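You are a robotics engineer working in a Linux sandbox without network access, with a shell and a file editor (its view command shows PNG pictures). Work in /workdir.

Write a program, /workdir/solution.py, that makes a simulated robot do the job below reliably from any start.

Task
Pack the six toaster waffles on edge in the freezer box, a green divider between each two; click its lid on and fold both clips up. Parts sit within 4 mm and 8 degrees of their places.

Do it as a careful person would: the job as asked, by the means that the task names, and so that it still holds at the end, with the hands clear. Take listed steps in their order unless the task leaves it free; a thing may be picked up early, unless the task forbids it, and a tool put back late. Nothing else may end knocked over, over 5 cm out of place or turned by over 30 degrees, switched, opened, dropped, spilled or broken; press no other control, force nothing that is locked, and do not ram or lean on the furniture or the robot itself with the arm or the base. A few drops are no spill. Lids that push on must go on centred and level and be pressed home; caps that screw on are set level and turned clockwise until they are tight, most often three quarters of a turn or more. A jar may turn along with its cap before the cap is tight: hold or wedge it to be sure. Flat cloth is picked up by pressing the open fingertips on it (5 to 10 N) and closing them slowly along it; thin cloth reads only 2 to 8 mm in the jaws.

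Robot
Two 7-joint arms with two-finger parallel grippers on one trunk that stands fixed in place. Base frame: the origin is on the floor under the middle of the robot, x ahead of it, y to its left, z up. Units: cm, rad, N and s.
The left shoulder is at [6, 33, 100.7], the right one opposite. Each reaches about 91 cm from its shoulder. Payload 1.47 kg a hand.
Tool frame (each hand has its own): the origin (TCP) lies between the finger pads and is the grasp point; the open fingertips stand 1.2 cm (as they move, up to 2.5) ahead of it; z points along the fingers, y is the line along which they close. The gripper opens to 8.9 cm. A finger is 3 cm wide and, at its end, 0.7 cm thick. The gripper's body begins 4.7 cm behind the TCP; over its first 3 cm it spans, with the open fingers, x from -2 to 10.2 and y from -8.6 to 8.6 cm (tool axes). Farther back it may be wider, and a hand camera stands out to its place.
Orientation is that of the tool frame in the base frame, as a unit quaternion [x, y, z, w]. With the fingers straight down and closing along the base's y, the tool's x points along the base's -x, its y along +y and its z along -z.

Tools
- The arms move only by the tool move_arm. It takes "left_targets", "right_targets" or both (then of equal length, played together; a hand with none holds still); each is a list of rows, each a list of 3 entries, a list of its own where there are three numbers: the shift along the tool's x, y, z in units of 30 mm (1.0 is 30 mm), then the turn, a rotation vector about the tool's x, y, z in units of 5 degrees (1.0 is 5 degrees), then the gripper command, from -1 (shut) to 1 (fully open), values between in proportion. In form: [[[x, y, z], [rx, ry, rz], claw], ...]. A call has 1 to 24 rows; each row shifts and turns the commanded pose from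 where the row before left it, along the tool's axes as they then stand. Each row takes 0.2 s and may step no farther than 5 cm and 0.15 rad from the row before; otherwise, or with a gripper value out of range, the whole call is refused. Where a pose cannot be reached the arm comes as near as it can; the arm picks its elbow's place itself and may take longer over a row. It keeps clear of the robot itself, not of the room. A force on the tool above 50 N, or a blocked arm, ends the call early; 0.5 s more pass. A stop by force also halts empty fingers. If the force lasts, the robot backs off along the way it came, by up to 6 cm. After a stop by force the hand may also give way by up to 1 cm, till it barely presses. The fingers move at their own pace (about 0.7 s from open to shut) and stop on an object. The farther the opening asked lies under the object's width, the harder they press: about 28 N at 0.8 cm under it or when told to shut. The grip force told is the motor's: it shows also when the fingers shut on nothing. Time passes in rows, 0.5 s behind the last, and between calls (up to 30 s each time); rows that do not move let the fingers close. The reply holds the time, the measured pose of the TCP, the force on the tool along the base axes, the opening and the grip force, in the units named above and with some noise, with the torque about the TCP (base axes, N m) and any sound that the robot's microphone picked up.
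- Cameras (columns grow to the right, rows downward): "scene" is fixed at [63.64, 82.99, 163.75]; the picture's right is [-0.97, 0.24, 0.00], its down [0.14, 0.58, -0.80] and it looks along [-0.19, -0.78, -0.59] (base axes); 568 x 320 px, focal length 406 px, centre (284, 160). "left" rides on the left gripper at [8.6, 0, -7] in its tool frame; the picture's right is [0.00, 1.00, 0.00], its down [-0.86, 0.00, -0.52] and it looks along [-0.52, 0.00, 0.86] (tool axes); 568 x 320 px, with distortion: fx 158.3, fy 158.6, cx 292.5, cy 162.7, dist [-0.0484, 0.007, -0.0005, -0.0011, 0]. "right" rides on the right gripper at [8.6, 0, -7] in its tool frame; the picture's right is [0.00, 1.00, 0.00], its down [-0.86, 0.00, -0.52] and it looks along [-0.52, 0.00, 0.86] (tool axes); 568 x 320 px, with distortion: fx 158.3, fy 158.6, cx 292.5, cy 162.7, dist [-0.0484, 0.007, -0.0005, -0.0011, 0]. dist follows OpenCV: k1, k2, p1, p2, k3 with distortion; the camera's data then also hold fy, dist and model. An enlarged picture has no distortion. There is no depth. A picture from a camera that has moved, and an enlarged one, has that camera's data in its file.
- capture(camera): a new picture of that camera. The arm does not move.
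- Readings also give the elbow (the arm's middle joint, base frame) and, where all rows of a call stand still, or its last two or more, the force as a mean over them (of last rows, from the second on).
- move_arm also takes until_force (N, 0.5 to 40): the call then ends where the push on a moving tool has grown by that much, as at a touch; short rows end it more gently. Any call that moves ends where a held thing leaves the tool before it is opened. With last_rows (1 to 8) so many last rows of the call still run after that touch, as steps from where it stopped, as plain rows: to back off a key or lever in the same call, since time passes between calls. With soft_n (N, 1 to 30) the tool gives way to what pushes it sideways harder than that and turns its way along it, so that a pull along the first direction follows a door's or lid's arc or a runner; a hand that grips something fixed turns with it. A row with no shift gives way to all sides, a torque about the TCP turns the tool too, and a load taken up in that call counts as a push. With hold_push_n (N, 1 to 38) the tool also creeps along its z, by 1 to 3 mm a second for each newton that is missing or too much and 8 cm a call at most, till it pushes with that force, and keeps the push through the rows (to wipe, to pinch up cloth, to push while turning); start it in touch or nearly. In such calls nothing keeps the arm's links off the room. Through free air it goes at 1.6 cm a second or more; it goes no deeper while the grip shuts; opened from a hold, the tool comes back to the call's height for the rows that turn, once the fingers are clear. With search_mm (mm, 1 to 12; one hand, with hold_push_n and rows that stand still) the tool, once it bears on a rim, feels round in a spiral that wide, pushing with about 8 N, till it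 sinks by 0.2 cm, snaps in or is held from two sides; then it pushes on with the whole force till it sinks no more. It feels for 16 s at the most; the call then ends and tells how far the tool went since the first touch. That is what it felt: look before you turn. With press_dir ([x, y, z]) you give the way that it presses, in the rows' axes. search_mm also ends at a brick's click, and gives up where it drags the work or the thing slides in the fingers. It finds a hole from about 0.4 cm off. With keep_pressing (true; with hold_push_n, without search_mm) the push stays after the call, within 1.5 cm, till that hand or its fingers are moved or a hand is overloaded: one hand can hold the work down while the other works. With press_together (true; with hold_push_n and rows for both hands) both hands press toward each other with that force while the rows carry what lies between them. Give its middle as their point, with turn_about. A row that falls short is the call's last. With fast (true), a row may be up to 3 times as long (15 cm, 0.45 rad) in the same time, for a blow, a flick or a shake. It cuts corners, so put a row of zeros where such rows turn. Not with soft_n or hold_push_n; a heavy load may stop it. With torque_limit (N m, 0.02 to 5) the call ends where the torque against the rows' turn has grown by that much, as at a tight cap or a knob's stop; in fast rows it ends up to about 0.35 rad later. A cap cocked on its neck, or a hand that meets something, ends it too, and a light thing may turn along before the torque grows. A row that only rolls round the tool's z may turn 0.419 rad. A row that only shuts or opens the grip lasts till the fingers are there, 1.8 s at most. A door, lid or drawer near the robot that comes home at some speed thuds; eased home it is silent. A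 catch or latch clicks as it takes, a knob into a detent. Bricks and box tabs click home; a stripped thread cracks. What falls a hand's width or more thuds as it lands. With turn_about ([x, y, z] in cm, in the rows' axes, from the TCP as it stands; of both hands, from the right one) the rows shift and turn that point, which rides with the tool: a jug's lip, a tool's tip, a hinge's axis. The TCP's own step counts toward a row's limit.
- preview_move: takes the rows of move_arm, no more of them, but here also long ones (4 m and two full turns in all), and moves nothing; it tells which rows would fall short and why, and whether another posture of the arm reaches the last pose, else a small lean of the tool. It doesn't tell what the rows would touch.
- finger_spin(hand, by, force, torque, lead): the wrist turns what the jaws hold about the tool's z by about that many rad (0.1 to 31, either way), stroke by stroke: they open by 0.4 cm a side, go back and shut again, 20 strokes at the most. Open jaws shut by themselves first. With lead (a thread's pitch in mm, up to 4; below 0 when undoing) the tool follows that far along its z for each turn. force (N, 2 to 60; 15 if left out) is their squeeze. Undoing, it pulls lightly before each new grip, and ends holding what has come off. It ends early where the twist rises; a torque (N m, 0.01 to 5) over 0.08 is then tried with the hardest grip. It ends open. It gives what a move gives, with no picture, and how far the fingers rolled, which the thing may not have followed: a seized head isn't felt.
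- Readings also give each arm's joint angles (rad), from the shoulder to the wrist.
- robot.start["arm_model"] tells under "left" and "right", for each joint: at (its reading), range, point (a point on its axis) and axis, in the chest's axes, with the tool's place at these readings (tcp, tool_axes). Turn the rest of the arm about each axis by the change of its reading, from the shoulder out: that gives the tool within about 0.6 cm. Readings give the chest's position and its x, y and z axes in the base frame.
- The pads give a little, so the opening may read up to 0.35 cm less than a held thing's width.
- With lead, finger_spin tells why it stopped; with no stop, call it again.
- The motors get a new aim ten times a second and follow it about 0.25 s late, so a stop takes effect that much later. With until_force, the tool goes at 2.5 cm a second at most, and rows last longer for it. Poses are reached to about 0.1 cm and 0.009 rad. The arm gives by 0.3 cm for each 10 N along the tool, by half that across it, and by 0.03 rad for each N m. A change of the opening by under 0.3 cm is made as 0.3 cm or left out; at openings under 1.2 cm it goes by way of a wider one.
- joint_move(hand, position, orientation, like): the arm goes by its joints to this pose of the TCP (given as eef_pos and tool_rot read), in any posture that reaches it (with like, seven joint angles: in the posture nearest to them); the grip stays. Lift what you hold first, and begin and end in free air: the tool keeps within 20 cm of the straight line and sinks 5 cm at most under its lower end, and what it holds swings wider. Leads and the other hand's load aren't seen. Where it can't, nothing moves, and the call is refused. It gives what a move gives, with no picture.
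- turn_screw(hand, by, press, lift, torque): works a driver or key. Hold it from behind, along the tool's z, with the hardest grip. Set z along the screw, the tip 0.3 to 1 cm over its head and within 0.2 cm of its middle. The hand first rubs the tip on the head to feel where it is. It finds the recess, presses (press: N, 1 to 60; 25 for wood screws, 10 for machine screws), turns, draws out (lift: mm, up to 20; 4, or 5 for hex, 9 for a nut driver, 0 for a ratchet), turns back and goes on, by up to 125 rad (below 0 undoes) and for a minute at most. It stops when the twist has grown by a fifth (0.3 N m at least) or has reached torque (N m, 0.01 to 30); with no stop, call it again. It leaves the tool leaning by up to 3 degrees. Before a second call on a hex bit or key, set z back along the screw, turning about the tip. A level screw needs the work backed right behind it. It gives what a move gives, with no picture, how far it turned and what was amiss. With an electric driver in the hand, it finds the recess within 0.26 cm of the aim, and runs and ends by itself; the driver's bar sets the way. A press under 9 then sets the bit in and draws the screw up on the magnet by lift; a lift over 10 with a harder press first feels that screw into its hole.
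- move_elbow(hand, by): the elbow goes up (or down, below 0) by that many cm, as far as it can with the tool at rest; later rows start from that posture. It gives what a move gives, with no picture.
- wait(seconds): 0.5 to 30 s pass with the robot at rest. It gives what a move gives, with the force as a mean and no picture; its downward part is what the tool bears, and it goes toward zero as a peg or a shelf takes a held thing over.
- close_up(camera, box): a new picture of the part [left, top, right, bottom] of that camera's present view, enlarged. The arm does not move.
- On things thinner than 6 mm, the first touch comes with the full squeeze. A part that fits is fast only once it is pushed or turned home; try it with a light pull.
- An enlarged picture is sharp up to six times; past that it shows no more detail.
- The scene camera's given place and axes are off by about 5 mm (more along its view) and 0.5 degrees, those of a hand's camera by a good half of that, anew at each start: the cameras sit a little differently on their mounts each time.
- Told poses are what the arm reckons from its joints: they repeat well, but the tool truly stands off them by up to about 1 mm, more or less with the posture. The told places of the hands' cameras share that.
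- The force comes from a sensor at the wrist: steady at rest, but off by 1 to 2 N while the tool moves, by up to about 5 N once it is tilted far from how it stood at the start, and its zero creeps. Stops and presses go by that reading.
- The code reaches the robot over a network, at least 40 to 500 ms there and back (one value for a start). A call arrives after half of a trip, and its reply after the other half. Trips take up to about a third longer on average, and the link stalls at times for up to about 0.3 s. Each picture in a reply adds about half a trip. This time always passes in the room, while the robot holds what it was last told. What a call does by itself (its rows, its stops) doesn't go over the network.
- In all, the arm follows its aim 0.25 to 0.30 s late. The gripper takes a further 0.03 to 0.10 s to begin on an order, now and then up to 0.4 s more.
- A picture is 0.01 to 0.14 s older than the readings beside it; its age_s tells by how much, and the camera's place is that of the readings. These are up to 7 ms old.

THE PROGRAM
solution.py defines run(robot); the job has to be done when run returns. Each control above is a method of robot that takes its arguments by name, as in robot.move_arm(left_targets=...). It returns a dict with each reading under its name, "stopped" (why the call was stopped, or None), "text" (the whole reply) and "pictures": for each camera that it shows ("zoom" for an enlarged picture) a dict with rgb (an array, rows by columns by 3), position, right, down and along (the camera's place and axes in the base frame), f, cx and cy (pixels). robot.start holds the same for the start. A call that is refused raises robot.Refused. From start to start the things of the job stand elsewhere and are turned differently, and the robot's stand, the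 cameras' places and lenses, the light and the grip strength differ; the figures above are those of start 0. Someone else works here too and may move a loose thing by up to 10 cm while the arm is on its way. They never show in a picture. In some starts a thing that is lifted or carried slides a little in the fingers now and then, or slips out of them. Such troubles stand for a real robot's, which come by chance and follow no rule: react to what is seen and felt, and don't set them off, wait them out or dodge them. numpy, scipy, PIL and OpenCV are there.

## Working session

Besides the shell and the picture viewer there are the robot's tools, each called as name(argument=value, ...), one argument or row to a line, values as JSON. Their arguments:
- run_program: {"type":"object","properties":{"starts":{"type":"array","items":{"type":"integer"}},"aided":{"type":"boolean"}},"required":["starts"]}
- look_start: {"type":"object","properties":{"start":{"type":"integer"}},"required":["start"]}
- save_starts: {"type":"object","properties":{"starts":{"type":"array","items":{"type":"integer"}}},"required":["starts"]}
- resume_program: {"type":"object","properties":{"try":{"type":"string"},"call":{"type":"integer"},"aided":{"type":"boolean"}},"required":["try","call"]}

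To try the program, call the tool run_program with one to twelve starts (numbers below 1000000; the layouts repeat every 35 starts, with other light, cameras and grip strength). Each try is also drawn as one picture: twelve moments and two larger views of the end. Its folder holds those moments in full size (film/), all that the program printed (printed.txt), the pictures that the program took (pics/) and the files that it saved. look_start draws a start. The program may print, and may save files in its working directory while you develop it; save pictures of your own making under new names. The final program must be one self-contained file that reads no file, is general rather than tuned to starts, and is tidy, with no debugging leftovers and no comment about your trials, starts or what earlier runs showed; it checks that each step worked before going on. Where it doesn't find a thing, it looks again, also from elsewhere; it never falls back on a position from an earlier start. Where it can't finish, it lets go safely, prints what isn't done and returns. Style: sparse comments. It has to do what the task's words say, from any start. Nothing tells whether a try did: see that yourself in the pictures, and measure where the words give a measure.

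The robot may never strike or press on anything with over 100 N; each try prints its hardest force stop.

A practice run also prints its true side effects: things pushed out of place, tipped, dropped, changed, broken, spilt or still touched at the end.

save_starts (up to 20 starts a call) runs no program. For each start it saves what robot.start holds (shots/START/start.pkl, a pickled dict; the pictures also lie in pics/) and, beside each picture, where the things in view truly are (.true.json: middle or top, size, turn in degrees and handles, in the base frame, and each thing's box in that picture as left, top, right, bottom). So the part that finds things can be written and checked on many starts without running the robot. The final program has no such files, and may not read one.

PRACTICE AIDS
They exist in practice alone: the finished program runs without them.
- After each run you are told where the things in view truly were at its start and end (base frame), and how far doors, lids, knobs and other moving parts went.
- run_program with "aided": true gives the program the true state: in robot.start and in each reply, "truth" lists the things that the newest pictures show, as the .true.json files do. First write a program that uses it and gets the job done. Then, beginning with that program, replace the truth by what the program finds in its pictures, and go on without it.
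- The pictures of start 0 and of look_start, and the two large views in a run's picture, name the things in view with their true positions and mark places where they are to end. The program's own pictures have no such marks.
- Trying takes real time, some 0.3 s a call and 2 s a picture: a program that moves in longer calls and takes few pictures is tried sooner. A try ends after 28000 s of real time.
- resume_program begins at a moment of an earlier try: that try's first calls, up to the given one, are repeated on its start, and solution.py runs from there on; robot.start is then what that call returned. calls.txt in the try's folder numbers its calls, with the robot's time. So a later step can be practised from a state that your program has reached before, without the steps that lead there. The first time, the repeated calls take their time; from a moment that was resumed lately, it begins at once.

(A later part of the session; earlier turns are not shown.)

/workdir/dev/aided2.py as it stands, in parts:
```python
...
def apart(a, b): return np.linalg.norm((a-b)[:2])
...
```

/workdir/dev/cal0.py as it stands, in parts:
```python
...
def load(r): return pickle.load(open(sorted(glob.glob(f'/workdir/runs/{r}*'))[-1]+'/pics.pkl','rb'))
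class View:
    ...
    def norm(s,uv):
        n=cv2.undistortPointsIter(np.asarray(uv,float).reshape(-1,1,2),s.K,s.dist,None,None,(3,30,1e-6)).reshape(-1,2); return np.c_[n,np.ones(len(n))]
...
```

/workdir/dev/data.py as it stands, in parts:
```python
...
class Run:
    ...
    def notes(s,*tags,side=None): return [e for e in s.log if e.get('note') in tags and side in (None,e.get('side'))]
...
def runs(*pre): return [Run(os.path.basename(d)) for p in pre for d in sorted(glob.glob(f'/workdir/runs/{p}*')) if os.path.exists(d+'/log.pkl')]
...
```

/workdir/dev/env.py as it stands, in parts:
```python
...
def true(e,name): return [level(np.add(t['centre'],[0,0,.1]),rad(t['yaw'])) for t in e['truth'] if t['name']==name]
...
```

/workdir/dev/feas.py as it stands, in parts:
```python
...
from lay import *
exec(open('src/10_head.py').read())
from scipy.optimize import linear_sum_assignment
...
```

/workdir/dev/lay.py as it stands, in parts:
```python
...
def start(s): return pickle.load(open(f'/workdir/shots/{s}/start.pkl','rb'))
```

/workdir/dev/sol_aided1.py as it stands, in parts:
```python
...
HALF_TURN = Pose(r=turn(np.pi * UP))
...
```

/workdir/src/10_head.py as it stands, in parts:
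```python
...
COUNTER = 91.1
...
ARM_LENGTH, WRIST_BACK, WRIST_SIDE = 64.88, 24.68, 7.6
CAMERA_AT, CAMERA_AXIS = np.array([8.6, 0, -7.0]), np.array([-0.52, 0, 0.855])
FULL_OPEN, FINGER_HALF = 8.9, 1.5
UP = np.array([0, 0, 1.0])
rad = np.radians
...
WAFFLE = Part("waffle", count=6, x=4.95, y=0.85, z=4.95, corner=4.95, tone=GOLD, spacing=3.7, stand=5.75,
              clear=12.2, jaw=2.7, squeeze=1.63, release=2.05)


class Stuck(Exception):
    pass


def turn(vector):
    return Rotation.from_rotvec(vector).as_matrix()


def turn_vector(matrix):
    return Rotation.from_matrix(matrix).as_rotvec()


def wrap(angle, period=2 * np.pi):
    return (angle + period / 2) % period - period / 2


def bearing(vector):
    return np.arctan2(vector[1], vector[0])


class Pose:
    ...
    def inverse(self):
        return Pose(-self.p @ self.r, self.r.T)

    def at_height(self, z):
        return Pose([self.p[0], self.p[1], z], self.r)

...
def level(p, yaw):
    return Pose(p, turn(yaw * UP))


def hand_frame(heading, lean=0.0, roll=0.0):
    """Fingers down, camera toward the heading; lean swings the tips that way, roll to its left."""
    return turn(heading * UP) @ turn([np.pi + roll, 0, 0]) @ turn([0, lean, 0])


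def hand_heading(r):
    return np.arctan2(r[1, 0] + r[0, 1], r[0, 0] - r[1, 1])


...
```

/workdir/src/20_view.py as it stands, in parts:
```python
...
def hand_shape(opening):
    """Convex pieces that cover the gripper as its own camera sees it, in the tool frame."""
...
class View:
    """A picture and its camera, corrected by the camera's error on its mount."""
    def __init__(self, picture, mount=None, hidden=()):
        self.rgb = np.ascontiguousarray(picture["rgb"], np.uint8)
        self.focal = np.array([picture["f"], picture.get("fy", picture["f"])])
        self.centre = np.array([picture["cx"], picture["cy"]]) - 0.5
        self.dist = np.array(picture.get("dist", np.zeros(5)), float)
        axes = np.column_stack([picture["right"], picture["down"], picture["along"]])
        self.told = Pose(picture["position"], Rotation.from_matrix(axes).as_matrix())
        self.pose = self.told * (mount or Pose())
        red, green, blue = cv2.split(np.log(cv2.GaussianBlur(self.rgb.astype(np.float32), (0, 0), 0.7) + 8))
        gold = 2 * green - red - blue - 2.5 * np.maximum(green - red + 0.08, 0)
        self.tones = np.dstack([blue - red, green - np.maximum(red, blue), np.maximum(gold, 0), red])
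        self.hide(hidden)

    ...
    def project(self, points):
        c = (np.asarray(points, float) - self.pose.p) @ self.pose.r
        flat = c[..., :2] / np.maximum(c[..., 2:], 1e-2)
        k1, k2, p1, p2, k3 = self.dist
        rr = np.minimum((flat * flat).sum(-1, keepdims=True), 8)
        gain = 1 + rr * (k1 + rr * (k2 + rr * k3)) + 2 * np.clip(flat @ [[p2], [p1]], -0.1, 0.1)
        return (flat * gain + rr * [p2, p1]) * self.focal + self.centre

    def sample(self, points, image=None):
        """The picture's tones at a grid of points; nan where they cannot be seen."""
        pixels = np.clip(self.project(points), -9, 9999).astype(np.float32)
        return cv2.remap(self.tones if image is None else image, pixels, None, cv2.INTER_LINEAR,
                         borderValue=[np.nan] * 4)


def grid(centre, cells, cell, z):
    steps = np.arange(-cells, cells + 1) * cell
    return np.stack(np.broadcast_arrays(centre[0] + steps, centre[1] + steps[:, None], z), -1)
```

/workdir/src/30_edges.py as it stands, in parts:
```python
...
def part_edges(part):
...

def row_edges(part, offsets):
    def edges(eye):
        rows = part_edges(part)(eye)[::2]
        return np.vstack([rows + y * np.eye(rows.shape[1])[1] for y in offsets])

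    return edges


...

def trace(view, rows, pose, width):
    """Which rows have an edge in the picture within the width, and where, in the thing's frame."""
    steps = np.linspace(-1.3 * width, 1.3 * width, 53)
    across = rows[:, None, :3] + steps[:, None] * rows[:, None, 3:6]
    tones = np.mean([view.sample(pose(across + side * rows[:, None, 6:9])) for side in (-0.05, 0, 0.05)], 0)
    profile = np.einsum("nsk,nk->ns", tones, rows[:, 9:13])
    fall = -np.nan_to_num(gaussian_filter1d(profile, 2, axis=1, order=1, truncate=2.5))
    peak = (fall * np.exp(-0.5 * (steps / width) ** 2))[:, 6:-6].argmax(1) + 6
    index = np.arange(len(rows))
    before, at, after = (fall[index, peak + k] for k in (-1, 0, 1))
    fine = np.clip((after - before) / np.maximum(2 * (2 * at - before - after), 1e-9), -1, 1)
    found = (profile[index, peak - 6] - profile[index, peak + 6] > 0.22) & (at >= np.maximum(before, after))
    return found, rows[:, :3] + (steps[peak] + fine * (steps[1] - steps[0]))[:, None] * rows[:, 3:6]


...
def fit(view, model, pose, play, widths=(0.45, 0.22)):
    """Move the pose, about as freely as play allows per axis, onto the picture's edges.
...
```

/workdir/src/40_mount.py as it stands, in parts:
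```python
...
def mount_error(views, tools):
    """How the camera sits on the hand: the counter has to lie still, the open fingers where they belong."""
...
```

```bash
cd /workdir && python - <<'E'
s=open('src/10_head.py').read()
s=s.replace('''class Stuck(Exception):
    pass
''','''LYING = np.array([1, 1, 0, 0, 0, 0.2])
HANGING = np.array([1, 1, 0.4, 0.03, 0.03, 0.2])


class Setback(Exception):
    """A step went wrong and may be tried again."""


class Stuck(Exception):
    """The job cannot go on."""
''').replace('release=2.05)\n\n\nLYING','release=2.05)\n\n# How freely a fit may shift and turn a thing.\nLYING')
s=s.replace('''def hand_frame(''','''def apart(one, other):
    return np.hypot(*(one.p - other.p)[:2])


def agree(one, other, distance=0.6):
    return apart(one, other) < distance and abs(wrap(one.yaw - other.yaw, np.pi)) < distance / 9


def offsets(part, spacing):
    return [spacing * (k - (part.count - 1) / 2) for k in range(part.count)]


def hand_frame(''')
open('src/10_head.py','w').write(s)

s=open('src/30_edges.py').read()
a=s.index("def row_edges("); b=s.index("def trace(")
s=s[:a]+'''def row_edges(part):
    def edges(eye):
        rows = part_edges(part)(eye)[::2]
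        return np.vstack([rows + y * np.eye(rows.shape[1])[1] for y in offsets(part, part.spacing)])

    return edges


def matches(views, model, guess, reach, swing, cell):
    """Level poses near the guess at which the model's edges show, with a score up to 1, the best first."""
    rows = model(guess.inverse()(views[0].pose.p) if len(views) == 1 and reach < 5 else 40 * UP)
    gap = max(0.2, 1.4 * cell)
    probes = np.stack([rows[:, :3] - rows[:, 3:6] * np.minimum(gap, rows[:, 13:]), rows[:, :3] + rows[:, 3:6] * gap], 1)
    size = np.linalg.norm(probes[..., :2], axis=-1).max()
    cells, margin = int(reach / cell), int(size / cell) + 2
    tones, groups, counts = np.unique(np.float32(rows[:, 9:13]), axis=0, return_inverse=True, return_counts=True)
    keys = list(zip(np.rint(rows[:, 2] / (2 * cell)) * 2 * cell, groups.ravel()))
    images = [cv2.GaussianBlur(view.tones, (5, 5), 0.3 * cell * view.focal[0] / np.linalg.norm(view.pose.p - guess.p))
              for view in views]
    planes = {}
    for z, group in set(keys):
        points = grid(guess.p, cells + margin, cell, guess.p[2] + z)
        layers = [view.sample(points, image) @ tones[group] for view, image in zip(views, images)]
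        planes[z, group] = np.float32(np.ma.masked_invalid(layers).mean(0).filled(np.nan))
    width = 2 * cells + 1
    yaws, scores = guess.yaw + np.linspace(-swing, swing, 2 * int(np.ceil(swing * size / (1.6 * cell))) + 1), []
    for yaw in yaws:
        total, in_sight = np.zeros((2, len(tones), width, width), np.float32)
        for key, pair in zip(keys, np.rint(level((0, 0, 0), yaw)(probes) / cell).astype(int) + margin):
            contrast = np.subtract(*[planes[key][y:y + width, x:x + width] for x, y, _ in pair])
            seen = np.isfinite(contrast)
            total[key[1]] += np.where(seen, np.clip(contrast, -0.5, 1), 0)
            in_sight[key[1]] += seen
        means = np.maximum(total, 0) / np.maximum(in_sight, 0.55 * counts[:, None, None])
        scores.append(means.prod(0) ** (1 / len(tones)))
    places = grid(guess.p, cells, cell, guess.p[2]).reshape(-1, 3)
    yaws, scores = yaws[np.argmax(scores, 0).ravel()], np.max(scores, 0).ravel()
    while True:
        best = scores.argmax()
        pose = level(places[best], yaws[best])
        yield pose, float(scores[best])
        scores[(abs(pose.inverse()(places)) < [9, 2.4, 1]).all(1)] = 0


def search(views, model, guess, reach, swing=np.pi / 2, cell=0.4):
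    return next(matches(views, model, guess, reach, swing, cell))


'''+s[b:]
s+='''

def pinpoint(view, model, guess, least=0.5):
    """The exact pose of a thing that stands near the guess, or None if it is not there."""
    pose, score = search([view], model, guess, 1.6, 0.14, 0.15)
    return fit(view, model, pose, LYING)[0] if score > least else None
'''
open('src/30_edges.py','w').write(s)
E
cp src/50_arm.py dev/old_arm.py
cat > src/50_arm.py <<'E'


class Arm:
    def __init__(self, robot, side, readings):
        self.robot, self.side, self.readings = robot, side, readings
        model = robot.start["arm_model"][side]
        self.shoulder = np.add(readings["chest position"], model["point"][0])
        self.wrist_sign = -np.sign(np.dot(model["axis"][6], model["tool_axes"][2]))
        self.aim, self.jaw = self.pose, FULL_OPEN
        self.lens = View(robot.start["pictures"][side])
        self.lens.pose = self.pose.inverse() * self.lens.pose
        self.mount = None

    def read(self, name):
        return np.array(self.readings[f"{self.side}_{name}"], float)

    @property
    def pose(self):
        return Pose(self.read("eef_pos"), Rotation.from_quat(self.read("tool_rot")).as_matrix())

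    def toward(self, pose):
        return bearing(pose.p - self.shoulder)

    def twist(self, pose):
        return abs(wrap(hand_heading(pose.r) - self.toward(pose)))

    def slack(self, *poses):
        """How much farther the arm could stretch at the worst of these poses."""
        spans = []
        for pose in poses:
            wrist = (pose([0, 0, -WRIST_BACK]) - self.shoulder) @ pose.r
            spans.append(np.hypot(wrist[2], np.hypot(*wrist[:2]) - WRIST_SIDE))
        return ARM_LENGTH - max(spans)

    def within(self, pose):
        """The pose, drawn toward the shoulder till the arm can reach it."""
        for _ in range(200):
            if self.slack(pose) > 0.6:
                break
            pose = pose + (self.shoulder - pose.p) * [0.004, 0.004, 0]
        return pose

    def between(self, start, goal, step):
        """Poses from start to goal, turning the way that the wrist joint has room for."""
        swing = wrap(hand_heading(goal.r) - hand_heading(start.r))
        if abs(swing) > 0.5:
            wrist = (self.wrist_sign * self.read("joint angles")[6]
                     + wrap(hand_heading(start.r) - hand_heading(self.aim.r))
                     - wrap(self.toward(goal) - self.toward(self.aim)))
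            swing = wrap(wrist + swing) - wrist
        rest = turn_vector((turn(swing * UP) @ start.r).T @ goal.r)
        turning = (abs(swing) + np.linalg.norm(rest)) / min(0.138 + step / 500, step / 8)
        count = int(max(np.linalg.norm(goal.p - start.p) / step, turning)) + 1
        return [Pose(start.p + t * (goal.p - start.p), turn(t * swing * UP) @ start.r @ turn(t * rest))
                for t in np.arange(1, count + 1) / count]

    def through(self, goals, step):
        return [pose for start, goal in zip([self.aim, *goals], goals) for pose in self.between(start, goal, step)]

    def rows(self, poses):
        claw = float(np.clip(2 * self.jaw / FULL_OPEN - 1, -1, 1))
        steps = [a.inverse() * b for a, b in zip([self.aim] + poses, poses)]
        return [[(s.p / 3).tolist(), (turn_vector(s.r) / rad(5)).tolist(), claw] for s in steps]

    def move(self, *goals, jaw=None, step=4.0, pressing=False, **options):
        """Go through the goals. Returns whether a touch, felt with until_force, ended the move."""
        if jaw is not None:
            self.jaw = jaw
        poses = self.through([self.within(pose) for pose in self.through(goals, step)], 4.9)
        for k in range(0, len(poses), 24):
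            stopped = drive({self: poses[k:k + 24]}, **options)
            if stopped and "as much as was asked" in stopped:
                return True
            if stopped:
                raise Setback(stopped)
            miss = self.aim.inverse() * self.pose
            if pressing:
                continue
            if np.linalg.norm(miss.p) > 0.5 or np.linalg.norm(turn_vector(miss.r)) > 0.04:
                self.aim = self.pose
                raise Setback(f"the {self.side} arm fell short")
            self.aim *= Pose(0.3 * miss.p, turn(0.3 * turn_vector(miss.r)))
        return False

    def travel(self, goal, height=COUNTER + 16.5, jaw=None):
        """Up to the height, across and down to the goal."""
        self.move(*[pose.at_height(height) for pose in (self.aim, goal) if pose.p[2] < height], goal, jaw=jaw)

    def park(self):
        self.travel(Pose(self.shoulder + [27, 12 * np.sign(self.shoulder[1]), 20], hand_frame(0)), COUNTER + 18)

    def grip(self, width):
        for _ in range(3):
            self.move(self.aim, jaw=width, pressing=True)
            if abs(self.read("opening") - width) < 0.3 or self.read("grip_force") > 2:
                break
        return float(self.read("opening"))

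    def view(self, picture, hidden=()):
        return View(picture, self.mount, [*map(self.pose, hand_shape(self.read("opening"))), *hidden])

    def look(self, points=None, hidden=()):
        """A new picture, enlarged round these points if some are given."""
        if points is None:
            return self.view(self.robot.capture(camera=self.side)["pictures"][self.side], hidden)
        pixels = self.lens.project(self.pose.inverse()(points))
        size = np.array(self.lens.rgb.shape[1::-1])
        low = np.clip(pixels.min(0), 0, size - 40)
        frame = [int(v) for v in (*low, *np.clip(pixels.max(0), low + 40, size))]
        return self.view(self.robot.close_up(camera=self.side, box=frame)["pictures"]["zoom"], hidden)

    def look_at(self, spot, distance=27.0, swing=0, lean=23, hidden=()):
        """Look down on the spot, leaning as much more as its distance needs."""
        for lean in range(lean, 66, 6):
            r = hand_frame(self.toward(spot) + rad(swing), rad(lean))
            pose = Pose(spot.at_height(COUNTER + 4).p - r @ (CAMERA_AT + distance * CAMERA_AXIS), r)
            if self.slack(pose) > 1:
                break
        self.travel(pose.at_height(max(pose.p[2], COUNTER + 18)))
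        return self.look(hidden=hidden)

    def survey(self, spot, hidden=()):
        """Three views of the spot from above."""
        spot = level(spot.p, self.toward(spot))
        return [self.look_at(spot * Pose([x, y, 0]), 29, hidden=hidden) for x, y in ((-5, -7), (-1, 0), (-5, 7))]

    def calibrate(self, spot):
        views, tools = [], []
        spot = level(self.shoulder, self.toward(spot)) * Pose([min(apart(spot, Pose(self.shoulder)), 50), 0, 0])
        self.travel(self.aim, jaw=FULL_OPEN)
        for stance in ((24, 75, 25), (24, 0, 0), (34, 0, 46), (24, -75, 25)):
            views.append(self.look_at(spot, *stance))
            tools.append(self.pose)
        self.mount = mount_error([View(view.picture) for view in views], tools)
        for view in views:
            view.pose = view.told * self.mount
        return views


def drive(paths, **options):
    """One call that leads each of these arms through its poses. Returns why it was stopped, if it was."""
    first = next(iter(paths))
    reply = first.robot.move_arm(**{arm.side + "_targets": arm.rows(poses) for arm, poses in paths.items()}, **options)
    first.readings.update(reply, sounds=first.readings["sounds"] + str(reply.get("heard") or ""))
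    for arm, poses in paths.items():
        arm.aim = arm.pose if reply["stopped"] else poses[-1]
    return reply["stopped"]
E
python - <<'E'
s=open('/workdir/src/20_view.py').read()
s=s.replace('''        self.rgb = np.ascontiguousarray(picture["rgb"], np.uint8)
''','''        self.picture, self.rgb = picture, np.ascontiguousarray(picture["rgb"], np.uint8)
''')
open('/workdir/src/20_view.py','w').write(s)
E
grep -n -i -B3 -A4 'click' runs/016_start102/log.txt runs/016_start250/log.txt | cut -c1-170 | sed 's/ q\[[^]]*\]//; s/^runs.016_//; s/.log.txt//' ; python - <<'E'
import pickle
L=pickle.load(open('/workdir/runs/016_start250/log.pkl','rb'))
print([x['rep'] for x in L if x.get('rep',{}).get('heard')][0].keys())
E
```

```text
start102-218-165 t299.4 move_ l n1 p[72.4, 27.59, 100.19] F[15.9, 4.3, 1.5] o0.0/22.1  
start102-219-166 t300.5 move_ r n1 p[55.17, 25.9, 98.48] F[-18.2, -7.9, 1.0] o0.0/22.4  
start102-220-167 t301.6 move_ l n1 p[72.29, 27.68, 100.3] F[20.0, 4.5, 2.6] o0.0/22.4  
start102:221:168 t302.6 move_ r n1 p[55.31, 25.92, 98.48] F[-18.9, -8.0, 1.3] o0.0/21.7 click 
start102-222-169 t303.6 move_ l n1 p[72.16, 27.73, 100.42] F[22.0, 4.9, 3.5] o0.0/22.1  
start102-223-170 t304.6 move_ r n1 p[55.24, 25.97, 98.47] F[-21.9, -9.0, 1.9] o0.0/22.3  
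start102-224-171 t305.7 move_ l n1 p[72.07, 27.78, 100.54] F[24.3, 4.8, 4.0] o0.0/21.7  
start102-225-172 t306.8 move_ r n1 p[55.19, 26.04, 98.47] F[-26.5, -10.4, 1.9] o0.0/22.3  
--
start102-234-181 t316.1 move_ l n1 p[71.48, 28.26, 100.93] F[37.0, 8.4, 6.8] o0.0/22.5  
start102-235-182 t317.2 move_ r n1 p[55.03, 26.38, 98.46] F[-40.1, -14.0, 2.3] o0.0/21.6  
start102-236-183 t318.3 move_ l n1 p[73.26, 27.88, 100.07] F[16.7, 6.9, 1.5] o0.0/22.5  
start102:237:184 t319.4 move_ r n1 p[55.39, 25.64, 98.47] F[0.5, 0.4, 0.4] o0.0/18.8 snap, click 
start102-238-185 t320.6 move_ l n1 p[75.35, 26.93, 99.82] F[-0.4, -0.2, 0.0] o0.0/22.5  
start102-239-186 t322.5 move_ r n1 p[52.93, 25.76, 98.57] F[0.3, 0.6, 0.2] o0.0/19.0  
start102-240-187 capture {'camera': 'right'} pic 40
start102-241-# shut
--
start250-217-164 t260.1 move_ l n1 p[58.72, -11.97, 98.91] F[-10.1, 9.3, 2.3] o0.0/21.7  
start250-218-165 t260.9 move_ r n1 p[70.79, -24.56, 100.1] F[11.8, -8.5, 0.2] o0.0/21.8  
start250-219-166 t261.8 move_ l n1 p[58.88, -12.12, 98.95] F[-10.8, 9.6, 2.5] o0.0/21.9  
start250:220:167 t262.7 move_ r n1 p[70.73, -24.61, 100.09] F[13.0, -10.0, 0.0] o0.0/22.1 click 
start250-221-168 t263.5 move_ l n1 p[58.9, -12.17, 98.95] F[-13.7, 11.8, 3.9] o0.0/22.2  
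start250-222-169 t264.3 move_ r n1 p[70.68, -24.62, 100.1] F[15.2, -11.3, -0.2] o0.0/22.0  
start250-223-170 t265.2 move_ l n1 p[59.01, -12.25, 98.98] F[-16.4, 14.9, 4.3] o0.0/22.2  
start250:224:171 t266.0 move_ r n1 p[70.5, -24.64, 100.14] F[15.3, -12.5, 0.0] o0.0/22.3 click 
start250-225-172 t266.8 move_ r n1 p[71.15, -24.68, 100.09] F[1.6, -4.0, 0.9] o0.0/21.5  
start250-226-173 t267.6 move_ l n1 p[58.31, -11.56, 98.89] F[0.1, -0.3, -0.3] o0.0/22.5  
start250-227-174 t268.6 move_ r n1 p[72.92, -26.06, 100.03] F[0.1, -0.5, -0.3] o0.0/20.1  
start250-228-175 t269.6 move_ l n1 p[56.47, -9.82, 98.84] F[0.2, -0.2, -0.1] o0.0/22.7  
dict_keys(['stopped', 'time_s', 'left_eef_pos', 'left_tool_rot', 'left_force', 'left_torque', 'left_opening', 'left_grip_force', 'left_joint angles', 'left_elbow', 'right_eef_pos', 'right_tool_rot', 'right_force', 'right_torque', 'right_opening', 'right_grip_force', 'right_joint angles', 'right_elbow', "right joints allow a turn about the tool's z of", 'chest position', 'chest axes', 'heard', 'truth'])
```

```bash
cd /workdir && cat > dev/t_clip.py <<'E'
exec(open('/workdir/dev/env.py').read())
for r in runs(*sys.argv[1:]):
    N=r.notes('clip'); 
    if not N or not r.notes('shut'): continue
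    B=true(N[-1],'freezer box lid')[0].at_height(COUNTER); i0=[i for i,e in enumerate(r.log) if e is N[-1]][0]; print(r.name)
    L=[e for e in r.log[i0:] if e.get('call')=='move_arm'][3:]
    for k,e in enumerate(L):
        rep=e['rep']; s=''; g=0
        for h in ('left','right'):
            T=B.inverse()*Pose(rep[h+'_eef_pos'],Rotation.from_quat(rep[h+'_tool_rot']).as_matrix())
            if T.p[0]<0: T=HALF_TURN*T
            tip=min([T([x,0,2.45]) for x in(-1.5,1.5)],key=lambda p:p[0]); g+=tip[0]
            s+=' %s %s in %3.0f F%3.0f'%(h[0],tip,np.degrees(np.arctan2(-T.r[0,2],-T.r[2,2])),np.linalg.norm(rep[h+'_force']))
        if k==0 or rep.get('heard') or ('102' in r.name and k%5==0): print('  ',k,s,'gap %.2f'%g,rep.get('heard') or '')
E
python dev/t_clip.py 015 016
```

```text
015_start0
   0  l [ 6.73 -0.04  6.76] in  35 F  1 r [6.95 0.   6.62] in   0 F  1 gap 13.67 
   11  l [6.25 0.06 6.74] in  35 F 17 r [ 6.61 -0.33  6.71] in  -1 F 16 gap 12.86 click
   14  l [5.94 0.12 6.75] in  34 F 20 r [ 6.7  -0.52  6.75] in  -1 F 20 gap 12.64 click
015_start1
   0  l [6.87 0.08 6.6 ] in  35 F  1 r [6.91 0.03 6.65] in   0 F  1 gap 13.77 
   8  l [6.42 0.09 6.69] in  35 F 13 r [ 6.74 -0.04  6.65] in  -1 F 11 gap 13.15 click
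   11  l [6.32 0.02 6.67] in  35 F 15 r [ 6.57 -0.15  6.71] in  -1 F 13 gap 12.89 click
015_start12
   0  l [6.75 0.06 6.76] in  35 F  0 r [6.93 0.   6.66] in  -0 F  0 gap 13.69 
   16  l [ 6.13 -0.51  6.76] in  34 F 22 r [ 6.81 -0.32  6.75] in  -2 F 19 gap 12.94 click
   23  l [ 5.82 -0.73  6.79] in  34 F 26 r [ 6.81 -0.62  6.93] in  -2 F 27 gap 12.63 click
016_start102
   0  l [6.92 0.01 6.65] in -12 F  2 r [ 7.02 -0.05  6.53] in  44 F  3 gap 13.95 
   5  l [6.5  0.3  6.74] in -11 F 11 r [ 7.09 -0.11  6.53] in  44 F 11 gap 13.59 
   10  l [6.36 0.51 6.86] in -12 F 18 r [ 7.1  -0.23  6.54] in  44 F 20 gap 13.46 
   12  l [6.23 0.56 6.99] in -12 F 20 r [ 6.96 -0.26  6.54] in  44 F 21 gap 13.19 click
   15  l [6.04 0.63 7.23] in -13 F 25 r [ 7.11 -0.33  6.54] in  44 F 25 gap 13.15 
   20  l [5.79 0.92 7.3 ] in -13 F 32 r [ 7.16 -0.6   6.52] in  43 F 33 gap 12.94 pop
   25  l [5.45 1.1  7.6 ] in -13 F 39 r [ 7.29 -0.72  6.49] in  43 F 42 gap 12.74 
   28  l [ 6.88 -0.02  6.63] in -12 F  3 r [6.84 0.05 6.56] in  45 F  1 gap 13.73 snap, click
   30  l [ 9.37 -0.03  6.58] in -12 F  0 r [9.31 0.06 6.65] in  45 F  1 gap 18.68 
016_start107
   0  l [6.88 0.06 6.61] in  45 F  1 r [6.96 0.04 6.64] in  -0 F  2 gap 13.84 
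   10  l [6.28 0.1  6.62] in  45 F 13 r [ 6.58 -0.16  6.7 ] in  -1 F 11 gap 12.86 click
   12  l [6.2  0.13 6.63] in  45 F 16 r [ 6.55 -0.19  6.7 ] in  -1 F 14 gap 12.75 click
016_start197
   0  l [ 6.83 -0.04  6.77] in  35 F  1 r [ 6.91 -0.03  6.67] in   0 F  0 gap 13.75 
   13  l [ 6.1  -0.12  6.85] in  35 F 18 r [ 6.76 -0.48  6.71] in  -1 F 16 gap 12.86 click
   14  l [ 5.88 -0.12  6.86] in  35 F 16 r [ 6.77 -0.49  6.71] in  -1 F 16 gap 12.65 click
016_start229
   0  l [6.76 0.2  6.78] in  35 F  1 r [ 6.89 -0.04  6.59] in  -0 F  0 gap 13.64 
   16  l [ 6.32 -0.46  6.73] in  34 F 22 r [ 6.72 -0.09  6.66] in  -1 F 19 gap 13.04 click
   18  l [ 6.09 -0.48  6.79] in  34 F 22 r [ 6.71 -0.1   6.67] in  -1 F 21 gap 12.80 click
016_start250
   0  l [ 6.83 -0.01  6.61] in  35 F  0 r [ 6.98 -0.04  6.59] in  -0 F  2 gap 13.81 
   11  l [6.28 0.   6.68] in  34 F 15 r [ 6.83 -0.39  6.6 ] in  -1 F 16 gap 13.10 click
   15  l [6.07 0.   6.69] in  34 F 21 r [ 6.69 -0.57  6.64] in  -2 F 20 gap 12.76 click
016_start286
   0  l [6.79 0.03 6.72] in  38 F  1 r [ 6.92 -0.06  6.63] in   0 F  2 gap 13.71 
   6  l [6.59 0.2  6.72] in  37 F 11 r [ 6.57 -0.11  6.68] in  -0 F  8 gap 13.15 click
   13  l [6.36 0.45 6.76] in  37 F 21 r [ 6.47 -0.5   6.91] in  -2 F 23 gap 12.83 click
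016_start324
   0  l [ 6.87 -0.05  6.72] in  35 F  1 r [ 6.96 -0.01  6.7 ] in   0 F  1 gap 13.82 
   10  l [ 6.29 -0.22  6.69] in  34 F 14 r [ 6.7  -0.23  6.74] in  -1 F 11 gap 12.99 click
   24  l [ 5.52 -0.51  6.71] in  34 F 31 r [ 7.05 -0.7   6.85] in  -2 F 31 gap 12.57 click
016_start360
   0  l [ 6.8  -0.02  6.64] in  35 F  1 r [ 6.89 -0.09  6.62] in  -0 F  1 gap 13.70 
   8  l [ 6.33 -0.1   6.7 ] in  35 F 10 r [ 6.76 -0.11  6.65] in  -1 F  9 gap 13.08 click
   10  l [ 6.28 -0.13  6.71] in  35 F 13 r [ 6.55 -0.1   6.68] in  -1 F  8 gap 12.84 click
016_start409
   0  l [6.81 0.06 6.72] in  35 F  2 r [ 6.86 -0.01  6.63] in   0 F  1 gap 13.67 
   11  l [ 6.32 -0.08  6.63] in  34 F 14 r [ 6.68 -0.27  6.72] in  -1 F 14 gap 12.99 click
   17  l [ 5.95 -0.09  6.65] in  34 F 20 r [ 6.75 -0.43  6.82] in  -2 F 22 gap 12.70 click
```

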